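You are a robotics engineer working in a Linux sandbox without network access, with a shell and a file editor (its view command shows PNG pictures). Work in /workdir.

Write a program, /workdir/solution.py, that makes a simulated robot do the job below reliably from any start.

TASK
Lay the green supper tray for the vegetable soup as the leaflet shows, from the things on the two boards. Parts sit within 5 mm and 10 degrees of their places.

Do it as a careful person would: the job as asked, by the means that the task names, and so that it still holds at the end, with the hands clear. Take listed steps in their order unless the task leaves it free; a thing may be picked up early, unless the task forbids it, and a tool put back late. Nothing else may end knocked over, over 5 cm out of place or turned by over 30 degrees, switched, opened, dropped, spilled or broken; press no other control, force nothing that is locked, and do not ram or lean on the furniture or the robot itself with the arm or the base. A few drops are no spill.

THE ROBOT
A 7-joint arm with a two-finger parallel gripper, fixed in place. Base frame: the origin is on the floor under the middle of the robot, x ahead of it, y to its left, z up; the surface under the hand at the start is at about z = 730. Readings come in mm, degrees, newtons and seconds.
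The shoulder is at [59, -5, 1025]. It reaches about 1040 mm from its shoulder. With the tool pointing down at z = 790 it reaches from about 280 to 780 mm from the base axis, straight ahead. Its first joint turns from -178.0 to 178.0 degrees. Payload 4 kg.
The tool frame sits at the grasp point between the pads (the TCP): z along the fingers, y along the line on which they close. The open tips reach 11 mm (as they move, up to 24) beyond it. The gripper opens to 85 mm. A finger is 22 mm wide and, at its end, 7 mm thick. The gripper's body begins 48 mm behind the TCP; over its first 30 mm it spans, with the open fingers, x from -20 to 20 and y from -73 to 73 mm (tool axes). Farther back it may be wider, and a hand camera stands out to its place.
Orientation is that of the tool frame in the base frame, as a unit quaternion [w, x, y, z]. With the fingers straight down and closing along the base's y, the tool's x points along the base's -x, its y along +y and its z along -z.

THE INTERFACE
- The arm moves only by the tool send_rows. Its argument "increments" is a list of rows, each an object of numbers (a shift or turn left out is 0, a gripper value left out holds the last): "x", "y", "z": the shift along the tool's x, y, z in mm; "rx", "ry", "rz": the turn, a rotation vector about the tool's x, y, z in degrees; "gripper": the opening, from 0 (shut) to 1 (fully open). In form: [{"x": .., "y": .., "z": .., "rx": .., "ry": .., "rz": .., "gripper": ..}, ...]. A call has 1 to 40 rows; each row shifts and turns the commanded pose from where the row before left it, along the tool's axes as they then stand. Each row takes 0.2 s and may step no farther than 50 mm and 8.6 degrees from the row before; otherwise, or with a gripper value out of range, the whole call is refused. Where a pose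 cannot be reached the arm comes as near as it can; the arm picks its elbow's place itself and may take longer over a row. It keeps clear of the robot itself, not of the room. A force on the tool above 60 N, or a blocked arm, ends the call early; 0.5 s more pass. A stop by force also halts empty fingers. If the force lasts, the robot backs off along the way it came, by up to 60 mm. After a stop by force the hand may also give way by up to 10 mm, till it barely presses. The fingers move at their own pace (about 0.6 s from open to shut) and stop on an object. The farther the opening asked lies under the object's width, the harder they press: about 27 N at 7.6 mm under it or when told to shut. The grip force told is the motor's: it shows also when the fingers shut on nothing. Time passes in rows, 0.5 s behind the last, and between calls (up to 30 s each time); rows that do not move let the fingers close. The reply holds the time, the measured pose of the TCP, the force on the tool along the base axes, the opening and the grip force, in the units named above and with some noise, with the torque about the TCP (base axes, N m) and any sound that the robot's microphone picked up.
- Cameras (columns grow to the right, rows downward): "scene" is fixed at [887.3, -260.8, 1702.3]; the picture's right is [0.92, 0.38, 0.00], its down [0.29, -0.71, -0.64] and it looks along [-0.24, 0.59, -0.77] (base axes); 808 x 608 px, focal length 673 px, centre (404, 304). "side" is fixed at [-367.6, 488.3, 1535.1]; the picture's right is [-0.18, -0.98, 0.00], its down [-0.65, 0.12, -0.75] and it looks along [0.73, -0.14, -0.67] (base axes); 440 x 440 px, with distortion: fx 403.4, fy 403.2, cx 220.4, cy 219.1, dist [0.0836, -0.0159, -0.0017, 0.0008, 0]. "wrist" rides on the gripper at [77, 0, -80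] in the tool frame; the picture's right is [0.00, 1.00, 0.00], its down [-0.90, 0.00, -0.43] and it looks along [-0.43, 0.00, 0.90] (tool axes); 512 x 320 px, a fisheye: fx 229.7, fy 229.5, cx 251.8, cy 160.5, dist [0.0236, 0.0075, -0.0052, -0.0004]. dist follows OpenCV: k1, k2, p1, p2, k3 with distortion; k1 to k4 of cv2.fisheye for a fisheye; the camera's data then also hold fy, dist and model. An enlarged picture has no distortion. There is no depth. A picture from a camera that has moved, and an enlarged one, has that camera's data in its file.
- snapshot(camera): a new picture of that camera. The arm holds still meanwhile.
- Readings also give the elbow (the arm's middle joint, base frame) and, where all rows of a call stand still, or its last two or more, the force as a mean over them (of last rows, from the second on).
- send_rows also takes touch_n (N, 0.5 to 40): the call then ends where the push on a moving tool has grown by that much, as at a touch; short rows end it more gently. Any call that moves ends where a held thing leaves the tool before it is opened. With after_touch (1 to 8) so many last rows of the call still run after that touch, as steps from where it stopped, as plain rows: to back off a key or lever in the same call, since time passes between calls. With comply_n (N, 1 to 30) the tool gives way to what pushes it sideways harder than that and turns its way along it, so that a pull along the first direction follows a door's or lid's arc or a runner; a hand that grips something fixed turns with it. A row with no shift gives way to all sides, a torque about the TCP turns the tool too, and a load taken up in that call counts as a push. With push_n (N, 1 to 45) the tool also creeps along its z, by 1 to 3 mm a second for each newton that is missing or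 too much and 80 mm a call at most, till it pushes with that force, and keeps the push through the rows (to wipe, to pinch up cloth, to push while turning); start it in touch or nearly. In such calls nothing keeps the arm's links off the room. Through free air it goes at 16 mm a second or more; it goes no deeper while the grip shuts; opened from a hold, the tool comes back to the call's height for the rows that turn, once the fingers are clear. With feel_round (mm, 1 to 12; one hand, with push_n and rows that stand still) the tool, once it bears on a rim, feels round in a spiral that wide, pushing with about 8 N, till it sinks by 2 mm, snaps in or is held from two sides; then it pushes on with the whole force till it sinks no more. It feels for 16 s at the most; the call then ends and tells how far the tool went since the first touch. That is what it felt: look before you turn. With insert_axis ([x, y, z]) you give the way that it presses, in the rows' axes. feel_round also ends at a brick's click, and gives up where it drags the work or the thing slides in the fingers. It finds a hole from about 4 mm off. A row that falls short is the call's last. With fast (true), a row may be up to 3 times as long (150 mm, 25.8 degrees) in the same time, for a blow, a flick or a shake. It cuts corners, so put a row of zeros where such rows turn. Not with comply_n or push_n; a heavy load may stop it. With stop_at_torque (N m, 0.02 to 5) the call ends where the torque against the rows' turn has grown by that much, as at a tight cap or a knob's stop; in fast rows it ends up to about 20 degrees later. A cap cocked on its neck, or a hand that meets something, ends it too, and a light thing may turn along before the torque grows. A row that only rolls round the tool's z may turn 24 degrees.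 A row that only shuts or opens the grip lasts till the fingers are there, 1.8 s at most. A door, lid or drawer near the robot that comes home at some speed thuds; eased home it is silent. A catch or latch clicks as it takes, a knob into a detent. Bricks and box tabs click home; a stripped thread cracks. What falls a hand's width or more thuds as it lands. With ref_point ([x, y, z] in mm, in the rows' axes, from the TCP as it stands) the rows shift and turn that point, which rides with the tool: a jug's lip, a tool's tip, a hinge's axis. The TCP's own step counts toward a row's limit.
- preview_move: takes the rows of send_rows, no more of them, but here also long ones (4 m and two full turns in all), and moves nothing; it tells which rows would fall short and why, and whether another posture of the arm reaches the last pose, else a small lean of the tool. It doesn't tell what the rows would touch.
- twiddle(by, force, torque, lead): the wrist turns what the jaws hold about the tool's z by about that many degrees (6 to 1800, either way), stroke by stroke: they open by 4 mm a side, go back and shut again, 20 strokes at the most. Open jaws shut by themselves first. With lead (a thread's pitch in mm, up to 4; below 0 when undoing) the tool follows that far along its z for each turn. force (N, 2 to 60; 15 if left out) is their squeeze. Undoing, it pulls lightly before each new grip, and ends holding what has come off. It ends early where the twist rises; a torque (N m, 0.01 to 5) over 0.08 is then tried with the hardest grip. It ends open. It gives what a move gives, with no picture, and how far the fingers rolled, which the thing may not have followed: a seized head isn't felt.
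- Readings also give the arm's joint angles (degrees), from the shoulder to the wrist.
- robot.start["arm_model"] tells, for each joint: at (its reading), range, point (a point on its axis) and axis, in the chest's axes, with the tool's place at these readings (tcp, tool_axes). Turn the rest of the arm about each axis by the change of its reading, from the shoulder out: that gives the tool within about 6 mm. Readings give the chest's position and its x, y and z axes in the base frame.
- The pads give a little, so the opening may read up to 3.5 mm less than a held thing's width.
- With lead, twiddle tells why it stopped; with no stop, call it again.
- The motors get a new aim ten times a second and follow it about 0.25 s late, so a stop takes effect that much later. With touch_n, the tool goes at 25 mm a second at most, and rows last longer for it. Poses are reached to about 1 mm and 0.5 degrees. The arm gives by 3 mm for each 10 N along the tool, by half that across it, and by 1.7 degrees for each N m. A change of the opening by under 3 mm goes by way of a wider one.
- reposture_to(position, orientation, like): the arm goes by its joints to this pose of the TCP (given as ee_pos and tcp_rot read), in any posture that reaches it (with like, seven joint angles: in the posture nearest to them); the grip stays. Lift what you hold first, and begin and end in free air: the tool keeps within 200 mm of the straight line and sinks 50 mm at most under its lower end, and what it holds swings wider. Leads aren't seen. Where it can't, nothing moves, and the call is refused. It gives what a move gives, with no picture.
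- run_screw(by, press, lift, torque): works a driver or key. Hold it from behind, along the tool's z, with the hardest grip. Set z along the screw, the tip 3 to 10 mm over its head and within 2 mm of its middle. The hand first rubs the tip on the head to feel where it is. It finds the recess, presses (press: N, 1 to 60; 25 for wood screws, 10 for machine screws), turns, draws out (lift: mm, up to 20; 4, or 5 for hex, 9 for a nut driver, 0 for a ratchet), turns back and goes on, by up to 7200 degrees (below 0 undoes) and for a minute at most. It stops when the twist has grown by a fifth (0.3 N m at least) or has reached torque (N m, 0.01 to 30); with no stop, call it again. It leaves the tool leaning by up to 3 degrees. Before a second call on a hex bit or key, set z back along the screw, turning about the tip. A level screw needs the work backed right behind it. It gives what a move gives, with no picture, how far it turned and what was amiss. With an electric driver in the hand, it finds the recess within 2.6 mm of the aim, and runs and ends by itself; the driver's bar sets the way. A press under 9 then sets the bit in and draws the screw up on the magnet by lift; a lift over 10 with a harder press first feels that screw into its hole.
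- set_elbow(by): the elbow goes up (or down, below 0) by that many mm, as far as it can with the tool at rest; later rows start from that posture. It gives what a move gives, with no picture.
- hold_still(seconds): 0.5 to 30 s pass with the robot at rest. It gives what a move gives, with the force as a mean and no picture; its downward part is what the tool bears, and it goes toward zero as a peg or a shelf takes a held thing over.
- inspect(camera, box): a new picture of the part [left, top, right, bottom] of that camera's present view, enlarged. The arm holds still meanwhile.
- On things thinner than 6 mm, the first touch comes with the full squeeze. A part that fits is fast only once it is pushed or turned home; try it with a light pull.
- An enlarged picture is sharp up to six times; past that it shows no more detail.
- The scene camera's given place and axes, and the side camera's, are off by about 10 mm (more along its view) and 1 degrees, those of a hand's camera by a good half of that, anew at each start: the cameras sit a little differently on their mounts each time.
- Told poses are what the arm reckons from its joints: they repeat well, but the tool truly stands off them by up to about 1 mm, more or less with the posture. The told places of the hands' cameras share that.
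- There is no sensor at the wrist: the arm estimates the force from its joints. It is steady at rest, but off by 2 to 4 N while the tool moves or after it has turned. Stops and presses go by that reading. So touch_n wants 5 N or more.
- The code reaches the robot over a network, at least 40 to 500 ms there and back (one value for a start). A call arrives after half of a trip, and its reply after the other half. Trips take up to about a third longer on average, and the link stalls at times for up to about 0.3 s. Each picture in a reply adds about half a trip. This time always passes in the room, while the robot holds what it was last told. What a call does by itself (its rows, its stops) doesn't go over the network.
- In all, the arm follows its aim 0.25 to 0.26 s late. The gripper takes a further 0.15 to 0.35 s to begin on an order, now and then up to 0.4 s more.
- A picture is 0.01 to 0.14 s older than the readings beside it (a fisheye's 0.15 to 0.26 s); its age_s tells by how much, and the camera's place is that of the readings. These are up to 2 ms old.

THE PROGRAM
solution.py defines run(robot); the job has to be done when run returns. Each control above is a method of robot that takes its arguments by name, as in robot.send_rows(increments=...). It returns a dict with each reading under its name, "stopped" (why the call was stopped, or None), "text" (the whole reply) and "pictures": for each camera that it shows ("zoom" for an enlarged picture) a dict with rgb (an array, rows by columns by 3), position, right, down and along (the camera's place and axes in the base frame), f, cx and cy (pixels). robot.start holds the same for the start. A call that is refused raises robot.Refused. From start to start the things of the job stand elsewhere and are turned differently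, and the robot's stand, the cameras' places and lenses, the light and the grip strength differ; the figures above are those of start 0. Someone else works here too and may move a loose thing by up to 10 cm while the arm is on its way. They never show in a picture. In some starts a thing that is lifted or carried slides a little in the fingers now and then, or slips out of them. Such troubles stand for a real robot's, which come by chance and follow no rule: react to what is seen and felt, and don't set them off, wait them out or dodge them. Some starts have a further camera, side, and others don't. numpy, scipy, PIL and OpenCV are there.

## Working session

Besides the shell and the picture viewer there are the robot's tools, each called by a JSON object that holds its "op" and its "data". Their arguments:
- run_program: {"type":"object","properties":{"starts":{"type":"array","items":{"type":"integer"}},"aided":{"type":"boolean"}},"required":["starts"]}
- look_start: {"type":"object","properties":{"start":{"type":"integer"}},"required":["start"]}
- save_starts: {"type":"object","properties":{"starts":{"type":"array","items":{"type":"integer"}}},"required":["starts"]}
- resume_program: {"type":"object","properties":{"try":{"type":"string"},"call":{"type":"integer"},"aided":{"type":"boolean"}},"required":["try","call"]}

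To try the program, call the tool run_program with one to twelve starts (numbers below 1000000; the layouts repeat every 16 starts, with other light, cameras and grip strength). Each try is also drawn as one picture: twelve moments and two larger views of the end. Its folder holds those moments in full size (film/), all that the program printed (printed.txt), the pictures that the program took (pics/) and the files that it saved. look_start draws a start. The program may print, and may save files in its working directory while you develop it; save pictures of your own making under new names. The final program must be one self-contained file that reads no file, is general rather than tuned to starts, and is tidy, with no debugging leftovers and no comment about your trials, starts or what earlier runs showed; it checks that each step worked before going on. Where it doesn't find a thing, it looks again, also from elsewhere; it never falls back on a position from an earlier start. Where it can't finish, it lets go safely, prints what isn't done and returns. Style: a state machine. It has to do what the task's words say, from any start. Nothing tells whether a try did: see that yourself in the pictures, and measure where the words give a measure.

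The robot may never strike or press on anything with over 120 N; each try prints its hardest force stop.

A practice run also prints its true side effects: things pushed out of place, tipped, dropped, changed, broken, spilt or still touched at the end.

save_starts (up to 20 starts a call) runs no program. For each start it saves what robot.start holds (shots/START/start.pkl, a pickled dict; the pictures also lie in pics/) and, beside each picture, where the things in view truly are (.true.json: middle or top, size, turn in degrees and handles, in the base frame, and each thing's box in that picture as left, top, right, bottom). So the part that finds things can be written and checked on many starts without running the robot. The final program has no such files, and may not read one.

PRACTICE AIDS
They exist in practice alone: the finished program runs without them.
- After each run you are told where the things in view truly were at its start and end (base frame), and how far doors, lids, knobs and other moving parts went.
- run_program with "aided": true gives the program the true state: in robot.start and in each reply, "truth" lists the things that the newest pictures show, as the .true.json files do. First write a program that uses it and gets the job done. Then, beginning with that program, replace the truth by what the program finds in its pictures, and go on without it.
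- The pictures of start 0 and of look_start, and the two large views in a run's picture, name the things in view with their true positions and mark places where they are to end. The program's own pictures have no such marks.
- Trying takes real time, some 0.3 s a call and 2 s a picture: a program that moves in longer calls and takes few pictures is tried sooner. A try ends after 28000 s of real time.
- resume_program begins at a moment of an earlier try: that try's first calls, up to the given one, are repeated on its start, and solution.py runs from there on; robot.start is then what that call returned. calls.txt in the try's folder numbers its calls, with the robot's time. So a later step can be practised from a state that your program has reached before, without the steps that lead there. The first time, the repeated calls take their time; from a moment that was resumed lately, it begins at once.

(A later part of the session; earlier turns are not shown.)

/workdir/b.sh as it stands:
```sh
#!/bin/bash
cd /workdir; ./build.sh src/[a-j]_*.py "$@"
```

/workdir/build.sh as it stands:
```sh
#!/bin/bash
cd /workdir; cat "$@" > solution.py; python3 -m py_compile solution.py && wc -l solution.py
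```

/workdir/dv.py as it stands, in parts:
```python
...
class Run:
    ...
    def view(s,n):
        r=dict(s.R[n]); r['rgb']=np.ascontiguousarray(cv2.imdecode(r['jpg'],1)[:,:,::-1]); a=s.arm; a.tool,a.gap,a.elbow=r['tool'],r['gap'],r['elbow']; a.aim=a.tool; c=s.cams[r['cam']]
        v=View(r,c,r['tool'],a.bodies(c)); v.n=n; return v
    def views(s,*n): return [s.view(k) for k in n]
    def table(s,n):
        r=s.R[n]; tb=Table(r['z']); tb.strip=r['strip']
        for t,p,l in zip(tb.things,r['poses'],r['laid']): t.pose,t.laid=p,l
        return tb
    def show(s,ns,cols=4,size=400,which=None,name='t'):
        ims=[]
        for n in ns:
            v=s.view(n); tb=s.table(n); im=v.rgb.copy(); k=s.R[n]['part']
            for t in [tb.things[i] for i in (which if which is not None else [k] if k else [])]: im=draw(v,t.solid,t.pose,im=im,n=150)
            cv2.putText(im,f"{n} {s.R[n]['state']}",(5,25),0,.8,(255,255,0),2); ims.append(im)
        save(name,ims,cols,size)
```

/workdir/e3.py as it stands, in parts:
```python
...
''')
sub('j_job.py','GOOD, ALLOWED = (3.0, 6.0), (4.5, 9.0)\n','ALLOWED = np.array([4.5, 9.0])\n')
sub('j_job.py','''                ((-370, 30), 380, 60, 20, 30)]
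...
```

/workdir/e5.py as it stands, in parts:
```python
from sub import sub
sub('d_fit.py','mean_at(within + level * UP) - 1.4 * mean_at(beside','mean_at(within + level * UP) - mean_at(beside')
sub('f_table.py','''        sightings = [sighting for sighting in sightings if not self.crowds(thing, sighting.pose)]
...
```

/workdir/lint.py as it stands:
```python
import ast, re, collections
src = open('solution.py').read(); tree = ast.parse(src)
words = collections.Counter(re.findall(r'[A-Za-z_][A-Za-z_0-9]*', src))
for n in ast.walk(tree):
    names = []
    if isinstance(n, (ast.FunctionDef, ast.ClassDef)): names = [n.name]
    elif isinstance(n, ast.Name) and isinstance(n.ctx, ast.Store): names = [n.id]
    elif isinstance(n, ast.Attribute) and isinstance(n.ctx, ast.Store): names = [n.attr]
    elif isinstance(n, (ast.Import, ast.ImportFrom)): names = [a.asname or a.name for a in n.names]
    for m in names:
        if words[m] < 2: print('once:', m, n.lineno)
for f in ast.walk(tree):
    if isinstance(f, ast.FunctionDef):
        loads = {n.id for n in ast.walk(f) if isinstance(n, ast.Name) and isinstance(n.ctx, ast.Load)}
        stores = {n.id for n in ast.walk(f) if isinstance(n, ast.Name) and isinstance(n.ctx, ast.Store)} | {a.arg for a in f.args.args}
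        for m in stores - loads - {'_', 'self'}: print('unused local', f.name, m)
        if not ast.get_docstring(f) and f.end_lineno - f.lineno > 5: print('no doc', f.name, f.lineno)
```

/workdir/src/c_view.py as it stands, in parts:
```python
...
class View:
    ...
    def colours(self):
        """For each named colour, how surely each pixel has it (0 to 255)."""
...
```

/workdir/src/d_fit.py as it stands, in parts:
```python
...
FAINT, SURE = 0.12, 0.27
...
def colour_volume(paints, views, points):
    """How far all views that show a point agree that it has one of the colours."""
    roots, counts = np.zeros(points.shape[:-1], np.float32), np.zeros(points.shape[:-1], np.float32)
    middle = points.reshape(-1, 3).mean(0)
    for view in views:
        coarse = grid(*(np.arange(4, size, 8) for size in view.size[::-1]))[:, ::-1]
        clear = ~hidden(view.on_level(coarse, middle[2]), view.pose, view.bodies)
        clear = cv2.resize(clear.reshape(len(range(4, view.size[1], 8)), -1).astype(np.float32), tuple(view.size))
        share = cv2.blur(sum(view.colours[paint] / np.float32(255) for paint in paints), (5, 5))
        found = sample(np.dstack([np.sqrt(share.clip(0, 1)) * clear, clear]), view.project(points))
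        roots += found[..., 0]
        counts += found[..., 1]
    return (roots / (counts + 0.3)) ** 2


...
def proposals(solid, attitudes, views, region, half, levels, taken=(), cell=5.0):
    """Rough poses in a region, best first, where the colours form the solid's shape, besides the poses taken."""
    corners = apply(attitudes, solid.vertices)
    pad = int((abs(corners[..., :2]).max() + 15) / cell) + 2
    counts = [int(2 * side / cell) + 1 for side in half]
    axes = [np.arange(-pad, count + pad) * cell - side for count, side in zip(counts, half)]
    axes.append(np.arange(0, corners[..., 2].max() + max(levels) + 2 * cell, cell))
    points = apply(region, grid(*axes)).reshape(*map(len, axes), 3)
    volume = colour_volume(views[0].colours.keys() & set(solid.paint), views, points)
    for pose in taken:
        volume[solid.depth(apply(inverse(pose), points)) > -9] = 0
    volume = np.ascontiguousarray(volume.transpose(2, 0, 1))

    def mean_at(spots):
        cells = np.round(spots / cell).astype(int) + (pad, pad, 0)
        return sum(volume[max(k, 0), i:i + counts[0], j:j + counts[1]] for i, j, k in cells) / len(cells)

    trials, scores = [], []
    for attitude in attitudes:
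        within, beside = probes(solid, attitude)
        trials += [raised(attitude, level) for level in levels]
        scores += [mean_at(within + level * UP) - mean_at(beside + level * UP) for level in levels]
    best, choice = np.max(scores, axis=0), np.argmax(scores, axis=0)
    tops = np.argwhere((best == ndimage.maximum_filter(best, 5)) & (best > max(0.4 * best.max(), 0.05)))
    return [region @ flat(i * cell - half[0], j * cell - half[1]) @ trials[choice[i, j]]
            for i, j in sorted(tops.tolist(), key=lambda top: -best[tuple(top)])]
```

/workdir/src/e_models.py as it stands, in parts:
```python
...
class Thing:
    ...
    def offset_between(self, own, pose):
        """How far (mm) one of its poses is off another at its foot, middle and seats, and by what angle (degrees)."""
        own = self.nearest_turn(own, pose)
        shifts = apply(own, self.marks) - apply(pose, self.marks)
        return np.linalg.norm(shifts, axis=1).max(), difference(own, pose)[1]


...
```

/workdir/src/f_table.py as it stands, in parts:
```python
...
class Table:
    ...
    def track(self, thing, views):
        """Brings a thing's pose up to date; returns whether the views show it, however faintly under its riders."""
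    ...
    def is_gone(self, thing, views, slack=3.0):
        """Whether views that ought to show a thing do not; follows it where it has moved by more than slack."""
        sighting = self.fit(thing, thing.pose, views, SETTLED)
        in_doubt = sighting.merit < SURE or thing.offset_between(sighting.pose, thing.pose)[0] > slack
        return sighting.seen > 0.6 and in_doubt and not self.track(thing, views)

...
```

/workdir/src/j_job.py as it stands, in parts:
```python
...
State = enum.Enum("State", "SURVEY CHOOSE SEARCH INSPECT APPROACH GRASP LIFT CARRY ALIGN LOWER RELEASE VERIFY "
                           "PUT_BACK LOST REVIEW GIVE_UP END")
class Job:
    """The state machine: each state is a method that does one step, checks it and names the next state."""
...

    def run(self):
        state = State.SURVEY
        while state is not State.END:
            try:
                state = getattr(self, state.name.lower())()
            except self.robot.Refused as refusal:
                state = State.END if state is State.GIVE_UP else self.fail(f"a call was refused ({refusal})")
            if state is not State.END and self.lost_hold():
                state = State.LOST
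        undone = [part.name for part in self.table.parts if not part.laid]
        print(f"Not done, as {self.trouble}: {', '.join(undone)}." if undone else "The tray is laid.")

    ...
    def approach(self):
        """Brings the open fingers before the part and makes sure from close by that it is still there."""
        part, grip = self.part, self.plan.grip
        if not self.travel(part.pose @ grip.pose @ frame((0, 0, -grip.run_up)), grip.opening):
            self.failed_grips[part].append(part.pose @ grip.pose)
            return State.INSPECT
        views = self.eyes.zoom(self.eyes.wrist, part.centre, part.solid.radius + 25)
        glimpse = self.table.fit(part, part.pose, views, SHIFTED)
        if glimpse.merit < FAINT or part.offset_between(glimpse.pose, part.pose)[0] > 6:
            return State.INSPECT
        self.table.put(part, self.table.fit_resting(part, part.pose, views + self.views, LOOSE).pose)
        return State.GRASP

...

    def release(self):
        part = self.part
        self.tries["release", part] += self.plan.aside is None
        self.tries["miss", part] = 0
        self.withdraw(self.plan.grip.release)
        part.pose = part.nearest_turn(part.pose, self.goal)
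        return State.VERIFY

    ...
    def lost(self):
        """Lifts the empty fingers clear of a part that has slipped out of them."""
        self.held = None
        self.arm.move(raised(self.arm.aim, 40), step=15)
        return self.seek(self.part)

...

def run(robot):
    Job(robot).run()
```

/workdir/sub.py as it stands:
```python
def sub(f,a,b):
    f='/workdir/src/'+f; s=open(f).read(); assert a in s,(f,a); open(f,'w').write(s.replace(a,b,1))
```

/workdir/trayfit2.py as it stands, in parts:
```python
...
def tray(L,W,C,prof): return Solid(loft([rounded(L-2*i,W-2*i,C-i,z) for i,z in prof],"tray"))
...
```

```bash
cd /workdir && grep -v '^    f \|      fit\|    pic' runs/028_start102/log.txt | cut -c1-230 | head -70
```

```text
SEARCH toast t525.2
      search toast sup 0.47 fill 0.76 seen 5.0 [188.1   2.6  39.2] tilt 170
  => search CHOOSE cpu 1.8  
CHOOSE toast t536.7
  => choose INSPECT cpu 0.0  
INSPECT toast t536.7
  => inspect APPROACH cpu 37.5 cost 5.1 lean 37 strain 0.0 at [192.3   3.7  67.9] tilt 170 grip [-24.   0.  20.] ASIDE [-245.1   38.1   55.4] 90 TRUE err [ 0.5  0.2 -0.3] yaw 0.3 tilt 171
APPROACH toast t563.9
  => approach GRASP cpu 0.1  TRUE err [ 0.6  0.1 -0.3] yaw 0.2 tilt 171
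GRASP toast t586.7
  => grasp LIFT cpu 0.0  
LIFT toast t591.4
  => lift CARRY cpu 0.3 hold change [ 0.4 -0.5 -0.6] [ 0.2 -0.5 -0. ] support  TRUE err [-0.3  0.3 -0.5] yaw 0.4 tilt 170
CARRY toast t593.5
  => carry ALIGN cpu 0.0  
ALIGN toast t599.7
  => align ALIGN cpu 0.5 hold change [ 0.2 -0.5 -0.3] [ 0.2 -0.4 -0.1] support TRUE err [ 0.  -1.  -1.1] yaw -0.1 tilt 0 TRUE err [-0.3  0.1 -0.8] yaw 43.8 tilt 90
ALIGN toast t602.4
  => align LOWER cpu 0.5 hold change [ 0.5 -0.4 -0.2] [ 0.3 -0.4 -0.1] support TRUE err [ 0.  -1.  -1.1] yaw -0.1 tilt 0 TRUE err [-0.5 -0.1 -0.2] yaw -45.9 tilt 90
LOWER toast t604.3
  => lower RELEASE cpu 0.0  
RELEASE toast t607.9
  => release VERIFY cpu 0.0  
VERIFY toast t610.8
  => verify CHOOSE cpu 0.3 offset [3.8 2.2] [ 1.6 -0.2 -3.5] TRUE err [ 0.3  1.  -0.9] yaw -6.0 tilt 87
CHOOSE toast t614.1
  => choose INSPECT cpu 0.0  
INSPECT toast t614.1
      search toast sup 0.37 fill 0.64 seen 2.0 [-264.7   23.1   55.4] tilt 87
  => inspect APPROACH cpu 2.5 cost 3.7 lean 58 strain 0.0 at [-241.8   39.9   53.8] tilt 88 grip [ 0.   0.  48.5] TRUE err [ 0.5  0.6 -0.9] yaw -1.6 tilt 87
APPROACH toast t620.0
  => approach INSPECT cpu 0.1  TRUE err [ 0.5  0.6 -0.9] yaw -1.6 tilt 87
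INSPECT toast t626.3
      search toast sup 0.36 fill 0.64 seen 2.0 [-264.1   23.1   56.2] tilt 87
  => inspect APPROACH cpu 2.3 cost 3.7 lean 57 strain 0.0 at [-241.2   39.8   54.2] tilt 87 grip [ 0.   0.  48.5] TRUE err [ 0.9  0.2 -0.4] yaw 0.4 tilt 87
APPROACH toast t629.0
  => approach INSPECT cpu 0.1  TRUE err [ 0.9  0.2 -0.4] yaw 0.4 tilt 87
INSPECT toast t635.0
      search toast sup 0.35 fill 0.63 seen 2.0 [-265.5   22.7   54.8] tilt 87
  => inspect APPROACH cpu 2.2 cost 3.8 lean 57 strain 0.0 at [-242.2   39.6   53.5] tilt 87 grip [ 0.   0.  48.5] TRUE err [ 0.1  0.7 -1. ] yaw -1.2 tilt 87
APPROACH toast t637.7
  => approach INSPECT cpu 0.1  TRUE err [ 0.1  0.7 -1. ] yaw -1.2 tilt 87
INSPECT toast t644.0
      search toast sup 0.36 fill 0.65 seen 2.0 [-264.3   23.4   56.2] tilt 87
  => inspect APPROACH cpu 2.2 cost 3.8 lean 57 strain 0.0 at [-241.7   39.9   54. ] tilt 87 grip [ 0.   0.  48.5] TRUE err [ 0.6  0.6 -0.5] yaw -1.4 tilt 87
APPROACH toast t646.7
  => approach INSPECT cpu 0.1  TRUE err [ 0.6  0.6 -0.5] yaw -1.4 tilt 87
INSPECT toast t652.8
      search toast sup 0.36 fill 0.63 seen 2.0 [-264.6   23.2   55.6] tilt 87
  => inspect APPROACH cpu 2.3 cost 3.7 lean 57 strain 0.0 at [-241.3   40.1   54.4] tilt 87 grip [ 0.   0.  48.5] TRUE err [ 1.   0.4 -0.2] yaw -1.8 tilt 87
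APPROACH toast t655.5
  => approach INSPECT cpu 0.1  TRUE err [ 1.   0.4 -0.2] yaw -1.8 tilt 87
INSPECT toast t661.8
      search toast sup 0.36 fill 0.64 seen 2.0 [-263.7   23.4   56. ] tilt 87
  => inspect APPROACH cpu 2.2 cost 3.8 lean 57 strain 0.0 at [-241.3   39.9   54.2] tilt 87 grip [ 0.   0.  48.5] TRUE err [ 0.9  0.3 -0.4] yaw -1.1 tilt 87
APPROACH toast t664.6
  => approach INSPECT cpu 0.1  TRUE err [ 0.9  0.3 -0.4] yaw -1.1 tilt 87
INSPECT toast t670.5
      search toast sup 0.35 fill 0.64 seen 2.0 [-264.    23.2   56.2] tilt 88
  => inspect APPROACH cpu 2.2 cost 3.8 lean 58 strain 0.0 at [-241.    39.9   54.7] tilt 88 grip [ 0.   0.  48.5] TRUE err [1.1 0.2 0. ] yaw 0.6 tilt 87
APPROACH toast t673.2
  => approach INSPECT cpu 0.1  TRUE err [1.1 0.2 0. ] yaw 0.6 tilt 87
INSPECT toast t679.4
  => inspect GIVE_UP cpu 0.0  TRUE err [1.1 0.2 0. ] yaw 0.6 tilt 87
GIVE_UP toast t679.4
  => give_up END cpu 0.0  
```

```bash
cd /workdir && awk '/^APPROACH toast t620/{r=1} r{print} /=> approach/{if(r) exit}' runs/028_start102/log.txt | cut -c1-230; python - <<'EOF'
from dv import *
R=Run('028_start102'); ns=[i for i,r in enumerate(R.R) if r['state']=='approach']; print(ns)
n=ns[1]; R.show([n-2,n-1,n],cols=3,size=500)
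EOF
```

```text
APPROACH toast t620.0
    f 6 t624.9 z 178 err [ 0.  -0.1 -0.2] [ 0.1 -0.1  0. ] F [7.8, -7.1, -4.2] gap 20.3 j [-20  66  88  37]   
    f 4 t626.3 z 89 err [0.  0.4 0.1] [ 0.1 -0.3  0. ] F [7.6, -7.8, -2.7] gap 20.3 j [-19  70  84  29]   
    pic 23 wrist
      fit toast 4.0 1 sup 0.39 fill 0.11 seen 1.0 moved [0.4 0.3 0.5] [-0.1  0.4  1.3]
  => approach INSPECT cpu 0.1  TRUE err [ 0.5  0.6 -0.9] yaw -1.6 tilt 87
[8, 23, 26, 30, 33, 36, 39, 42]
```

View /workdir/viz/t.png

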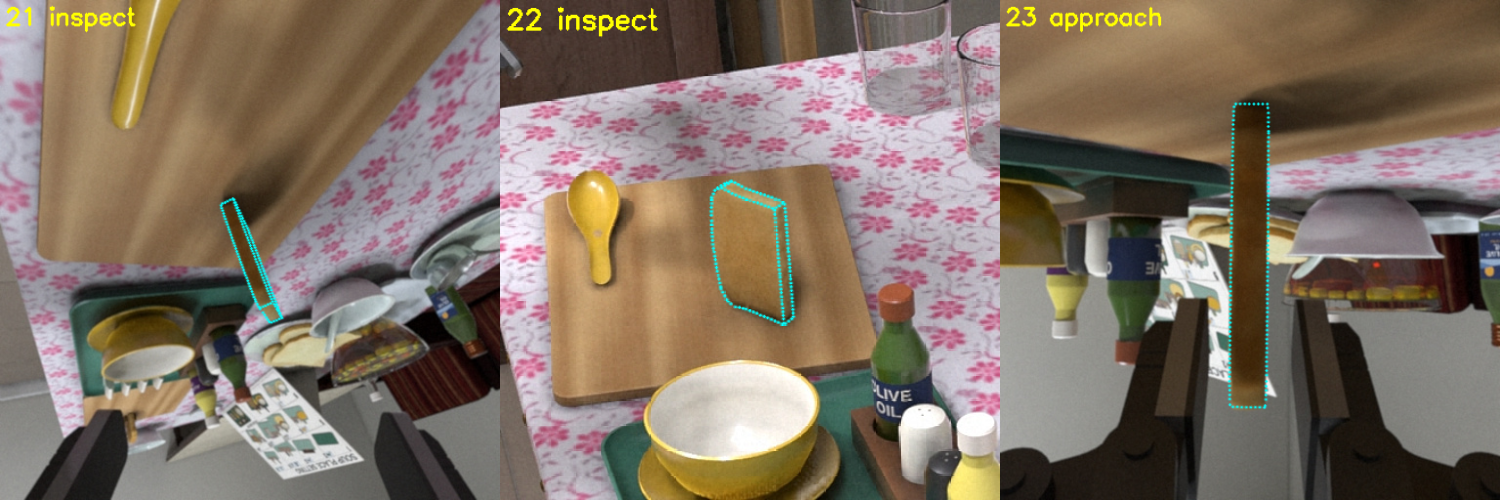

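```bash
cd /workdir && cat runs/019_*/log.txt runs/020_*/log.txt runs/021_*/log.txt | awk '/^APPROACH/{r=1} r&&/      fit/{print; r=0}' | python -c "
import sys,re,collections
D=collections.defaultdict(list)
for l in sys.stdin:
    m=re.match(r'\s+fit (.*) 4.0 \d+ sup (\S+) fill (\S+)',l)
    if m: D[m[1]].append((float(m[2])*min(float(m[3])/.5,1),float(m[2]),float(m[3])))
for k,v in D.items(): print(k,len(v),[tuple(round(x,2) for x in a) for a in sorted(v)[:6]])
"
```

```text
cruet block 29 [(0.06, 0.11, 0.26), (0.33, 0.51, 0.32), (0.36, 0.53, 0.34), (0.42, 0.42, 0.69), (0.51, 0.66, 0.39), (0.54, 0.59, 0.46)]
salt pot 27 [(0.39, 0.48, 0.41), (0.47, 0.47, 0.83), (0.48, 0.48, 0.54), (0.49, 0.49, 0.54), (0.5, 0.5, 0.64), (0.51, 0.51, 0.54)]
pepper pot 24 [(0.43, 0.43, 0.59), (0.44, 0.44, 0.86), (0.46, 0.46, 0.72), (0.47, 0.47, 0.66), (0.49, 0.49, 0.7), (0.5, 0.5, 0.59)]
olive oil cruet 31 [(0.2, 0.2, 0.66), (0.25, 0.39, 0.32), (0.26, 0.41, 0.32), (0.28, 0.41, 0.34), (0.29, 0.4, 0.36), (0.31, 0.44, 0.35)]
almond oil cruet 32 [(0.44, 0.47, 0.47), (0.45, 0.52, 0.43), (0.47, 0.47, 0.56), (0.51, 0.51, 0.72), (0.51, 0.51, 0.8), (0.52, 0.52, 0.57)]
saucer 31 [(0.64, 0.64, 0.51), (0.75, 0.85, 0.44), (0.81, 0.81, 0.82), (0.82, 0.82, 0.83), (0.82, 0.82, 0.86), (0.83, 0.83, 0.77)]
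bowl 25 [(0.44, 0.44, 0.71), (0.49, 0.49, 0.69), (0.49, 0.49, 0.75), (0.52, 0.52, 0.84), (0.53, 0.53, 0.78), (0.54, 0.54, 0.81)]
toast rack 26 [(0.4, 0.5, 0.4), (0.41, 0.54, 0.38), (0.43, 0.5, 0.43), (0.44, 0.49, 0.45), (0.45, 0.52, 0.43), (0.48, 0.53, 0.45)]
toast 89 [(0.08, 0.32, 0.13), (0.1, 0.32, 0.15), (0.1, 0.32, 0.16), (0.1, 0.32, 0.16), (0.1, 0.32, 0.16), (0.11, 0.33, 0.17)]
spoon 40 [(0.13, 0.14, 0.48), (0.49, 0.49, 0.65), (0.58, 0.58, 0.6), (0.59, 0.59, 0.68), (0.59, 0.59, 0.69), (0.59, 0.59, 0.7)]
```

```bash
cd /workdir && cat runs/019_*/log.txt runs/020_*/log.txt | awk '/^APPROACH/{r=1} r&&/      fit/{print; r=0}' | grep 'fit toast 4' | awk '{print $6,$8}' | sort -k2 -n | head -5
python - <<'EOF'
from sub import sub
sub('j_job.py','''        if glimpse.merit < FAINT or part.offset_between(glimpse.pose, part.pose)[0] > 6:
''','''        unseen = glimpse.merit < FAINT and glimpse.support < SURE
        if unseen or part.offset_between(glimpse.pose, part.pose)[0] > 6:
''')
EOF
./b.sh exp/devtail.py exp/resume2.py
```

```text
0.65 0.66
0.70 0.67
0.69 0.68
0.72 0.68
0.64 0.69
1890 solution.py
```

{"op": "resume_program", "data": {"try": "021_start102", "call": 375, "aided": true}}

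```text
start 102: the program ran to its end; ended at 808 s after 185 calls; force stops 0; side effects: none; picture: runs/029_start102/film.png
truly, at the start (base frame, mm): green supper tray middle [482.0, 279.0, 738.0], turned -43.0 degrees; cruet block middle [745.0, 122.0, 752.0], turned -45.0 degrees; olive oil cruet middle [793.0, 302.0, 788.0], turned 5.0 degrees; salt pot middle [634.0, 65.0, 769.0], turned 15.0 degrees; pepper pot middle [611.0, -20.0, 760.0], turned -15.0 degrees; almond oil cruet middle [839.0, -86.0, 788.0], turned 46.0 degrees; yellow saucer middle [206.0, 658.0, 749.0], turned -32.0 degrees; yellow bowl middle [405.0, 603.0, 757.0], turned -165.0 degrees; toast rack middle [219.0, 418.0, 754.0], turned 136.0 degrees; toast half middle [708.0, -60.0, 768.0], turned -45.0 degrees; toast half middle [734.0, -35.0, 768.0], turned -45.0 degrees; toast half middle [759.0, -10.0, 768.0], turned -45.0 degrees; yellow spoon middle [150.0, 515.0, 750.0], turned -52.0 degrees; beech board middle [713.0, 55.0, 742.0], turned -45.0 degrees
truly, at the end (base frame, mm): green supper tray middle [482.0, 279.0, 738.0], turned -43.0 degrees; cruet block middle [530.0, 330.0, 747.0], turned -43.0 degrees; olive oil cruet middle [478.0, 380.0, 798.0], turned 86.0 degrees; salt pot middle [512.0, 346.0, 770.0], turned 46.0 degrees; pepper pot middle [547.0, 312.0, 770.0], turned 25.0 degrees; almond oil cruet middle [583.0, 280.0, 798.0], turned -135.0 degrees; yellow saucer middle [400.0, 312.0, 744.0], turned -20.0 degrees; yellow bowl middle [399.0, 313.0, 765.0], turned 156.0 degrees; toast rack middle [533.0, 190.0, 749.0], turned 137.0 degrees; toast half middle [550.0, 209.0, 769.0], turned 137.0 degrees; toast half middle [531.0, 190.0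, 769.0], turned -44.0 degrees; toast half middle [515.0, 172.0, 769.0], turned -43.0 degrees; yellow spoon middle [466.0, 244.0, 745.0], turned -133.0 degrees; bread slice middle [710.0, 438.0, 769.0]; bread plate middle [693.0, 432.0, 749.0], turned -45.0 degrees; bread slice middle [686.0, 470.0, 760.0]
The tray is laid.
real 391 {'search': 1, 'inspect': 5, 'grasp': 5, 'release': 5, 'review': 1}
```

```bash
cd /workdir && python - <<'EOF'
from sub import sub
sub('d_fit.py','''        share = cv2.blur(sum(view.colours[paint] / np.float32(255) for paint in paints), (5, 5))
''','''        share = cv2.blur(sum(view.colours[paint] / np.float32(255) for paint in view.colours.keys() & paints), (5, 5))
''')
sub('d_fit.py','colour_volume(views[0].colours.keys() & set(solid.paint), views, points)','colour_volume(set(solid.paint), views, points)')
EOF
python - <<'EOF'
from dv import *
R=Run('029_start102'); tb=R.table(len(R.R)-1)
for t in (tb.tray,tb.parts[0],tb.parts[1],tb.parts[-2]): print(t.name, tb.track(t,[]), tb.is_gone(t,[]))
V=R.views(*range(len(R.R)-6,len(R.R)))
for t in (tb.tray,*tb.parts): print(t.name, tb.track(t,V), np.array(t.offset_between(t.pose,t.seat)) if t.support else '')
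EOF
ls viz | head -80
```

```text
tray False False
cruet block False False
salt pot False False
toast False False
tray True 
cruet block True [1.8 0.6]
salt pot True [1.1 0.3]
pepper pot True [2.2 0.2]
olive oil cruet True [2.2 0.1]
almond oil cruet True [1.  0.1]
saucer True [3.1 0.1]
bowl True [1.2 0.4]
toast rack True [1.3 0.1]
toast True [0.5 0.3]
toast True [1.3 0.2]
toast True [1.3 0.8]
spoon True [1.8 0.7]
a.png
b.png
c.png
leaf.png
plan.png
plan_raw.png
sc0.png
sc1.png
sc2.png
sc3.png
t.png
w.png
```

```bash
cd /workdir && ./b.sh && python lint.py; awk 'length>120' solution.py; python -c "import solution; print('imports')"; grep -n 'open(\|pickle\|truth\|print(' solution.py; md5sum solution.py; cp solution.py final_a.py; cp -r src src_bak_1000; cat meas.py
```

```text
1797 solution.py
once: survey 1597
once: choose 1614
once: approach 1666
once: grasp 1680
once: lift 1695
once: verify 1751
once: review 1780
once: give_up 1788
unused local yaw_and_lean y
unused local yaw_and_lean x
no doc __init__ 129
no doc __init__ 289
no doc __init__ 316
no doc misfits 472
no doc __init__ 821
no doc __init__ 917
no doc note 1156
no doc detour 1418
no doc __init__ 1460
no doc run 1470
no doc release 1743
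imports
1480:        print(f"Not done, as {self.trouble}: {', '.join(undone)}." if undone else "The tray is laid.")
1131ffe0e713a126adea78d174b9cd29  solution.py
# lines: start | tray x y yaw | block x y yaw | olive | salt | pepper | almond | saucer | bowl | rack x y yaw | toast x y yaw (x3) | spoon x y yaw
import sys,numpy as np
G=[('block',0,67,0,180),('oli',-73,67),('salt',-24,67),('pep',24,67),('alm',73,67),('sau',-83,-31),('bowl',-83,-31),('rack',98,-31,0,180),('t',98,None,0,180),('t',98,None,0,180),('t',98,None,0,180),('spoon',13.3,-39.3,-90,360)]
for line in open('ends.txt').read().strip().split('\n')[-int(sys.argv[1]):]:
    c=[list(map(float,f.split())) for f in line.split('|')]; x,y,a=c[1]; r=np.radians(a); R=np.array([[np.cos(r),np.sin(r)],[-np.sin(r),np.cos(r)]]); out=[]; w=0; wa=0
    for g,v in zip(G,c[2:]):
        p=R@(np.array(v[:2])-(x,y)); gy=g[2] if g[2] is not None else -31+25.5*round((p[1]+31)/25.5); e=p-(g[1],gy); w=max(w,np.hypot(*e))
        if len(g)>3: wa=max(wa,abs((v[2]-a-g[3]+g[4]/2)%g[4]-g[4]/2))
        out.append(f'{g[0]} {e[0]:.1f},{e[1]:.1f}')
    print(int(c[0][0]),f'worst {w:.1f} mm {wa:.0f} deg |',' '.join(out))
```

View /workdir/viz/leaf.png

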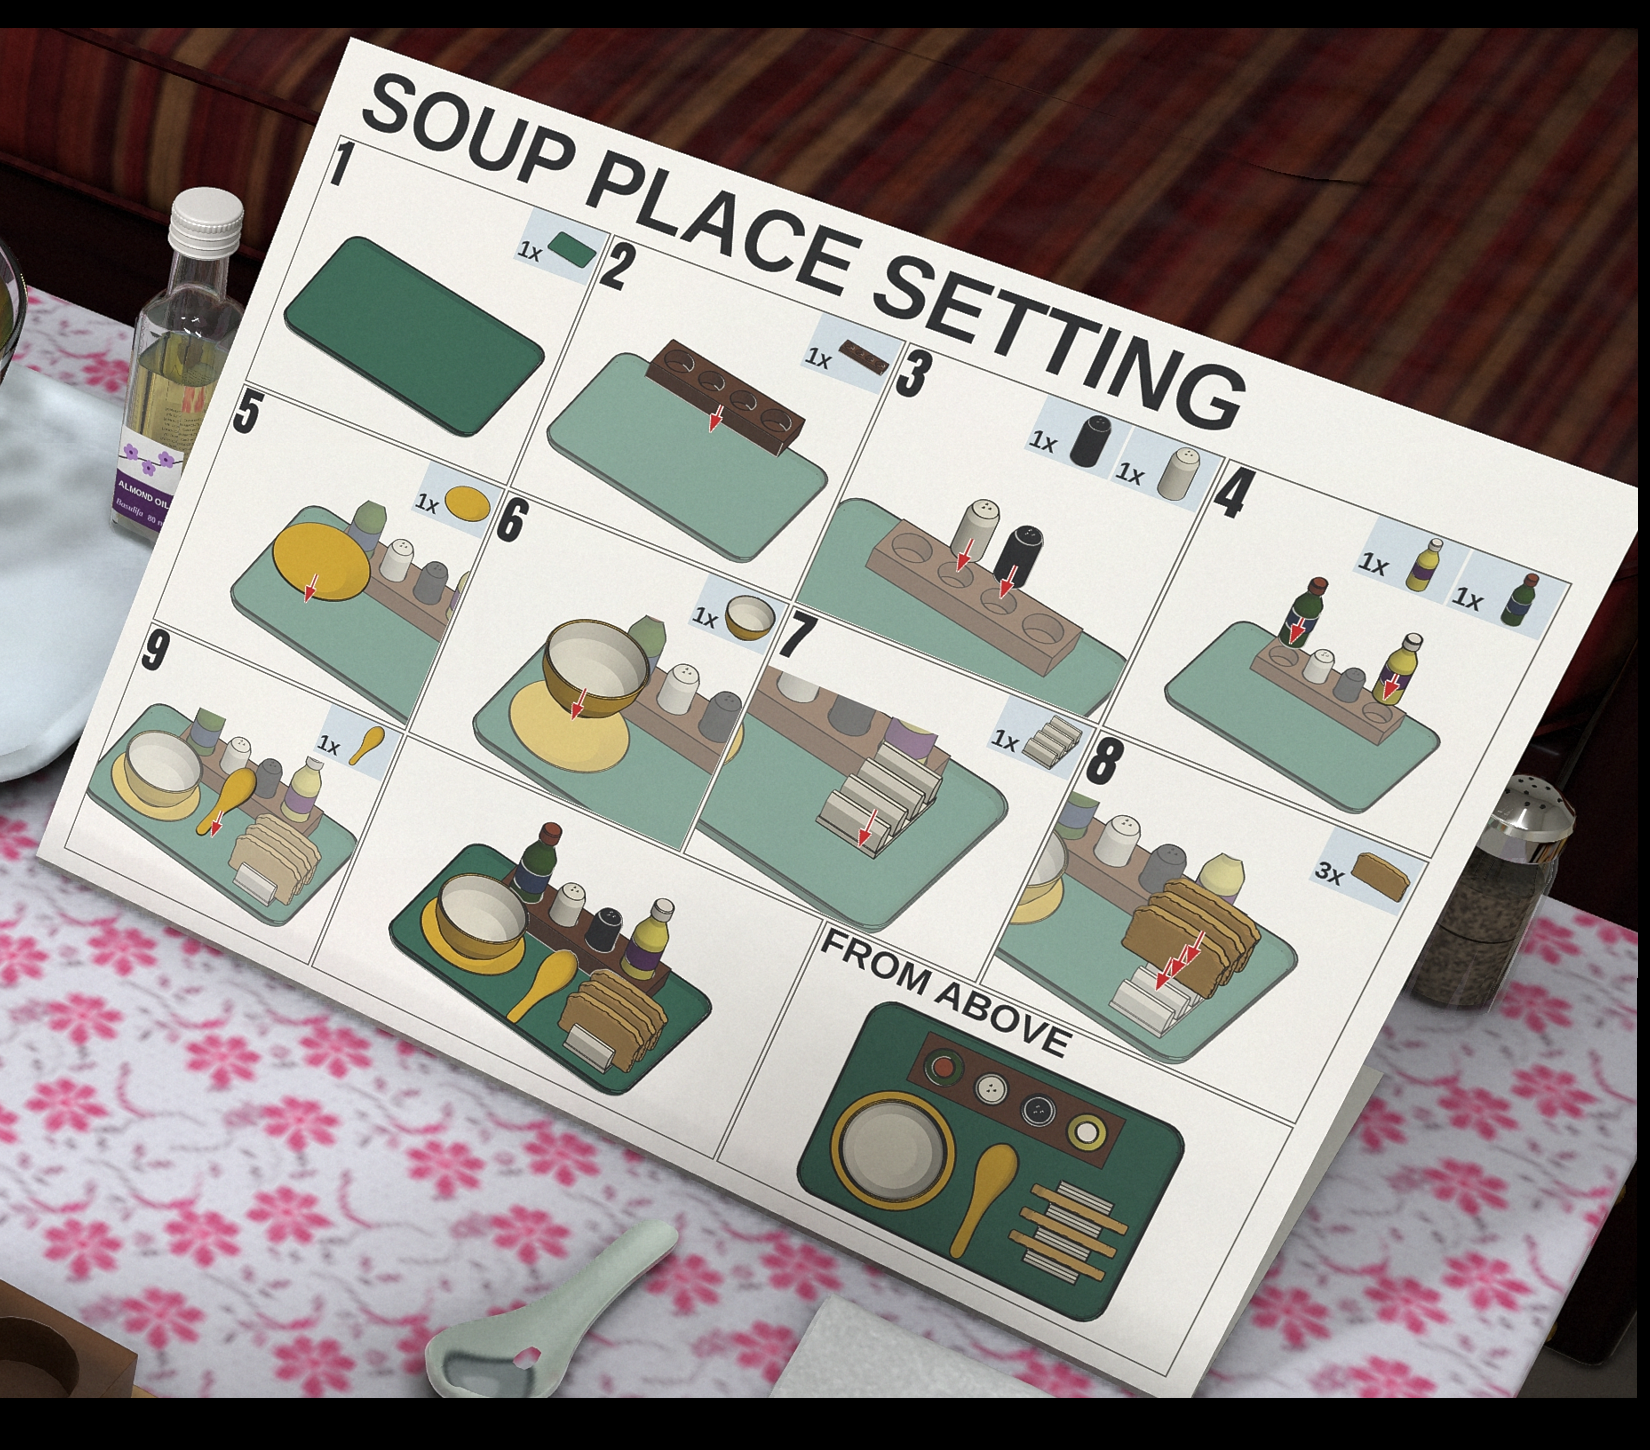

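```bash
cd /workdir && python - <<'EOF'
from sub import sub
sub('j_job.py','''    def run(self):
        state = State.SURVEY
''','''    def run(self):
        """Goes from state to state, watching the hold between them, and says at the end what is not done."""
        state = State.SURVEY
''')
sub('j_job.py','''    def release(self):
        part = self.part
''','''    def release(self):
        """Lets go of the part and draws the fingers back."""
        part = self.part
''')
sub('j_job.py','''        """Lifts the empty fingers clear of a part that has slipped out of them."""
''','''        """Lifts the empty fingers clear of a part that has slipped out of them."""
        print(f"The {self.part.name} has slipped out of the fingers.")
''')
sub('j_job.py','''def run(robot):
    Job(robot).run()''','''def run(robot):
    """Lays the tray."""
    Job(robot).run()''')
EOF
./b.sh && awk 'length>120' solution.py; python -c "import solution; print('imports')"; tail -5 solution.py; md5sum solution.py; cp solution.py final_a.py; rm -rf src_bak_1000; cp -r src src_bak_1000
```

```text
1801 solution.py
imports


def run(robot):
    """Lays the tray."""
    Job(robot).run()
adf01fd722841c7d3184e9b4e6a0d1ca  solution.py
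```

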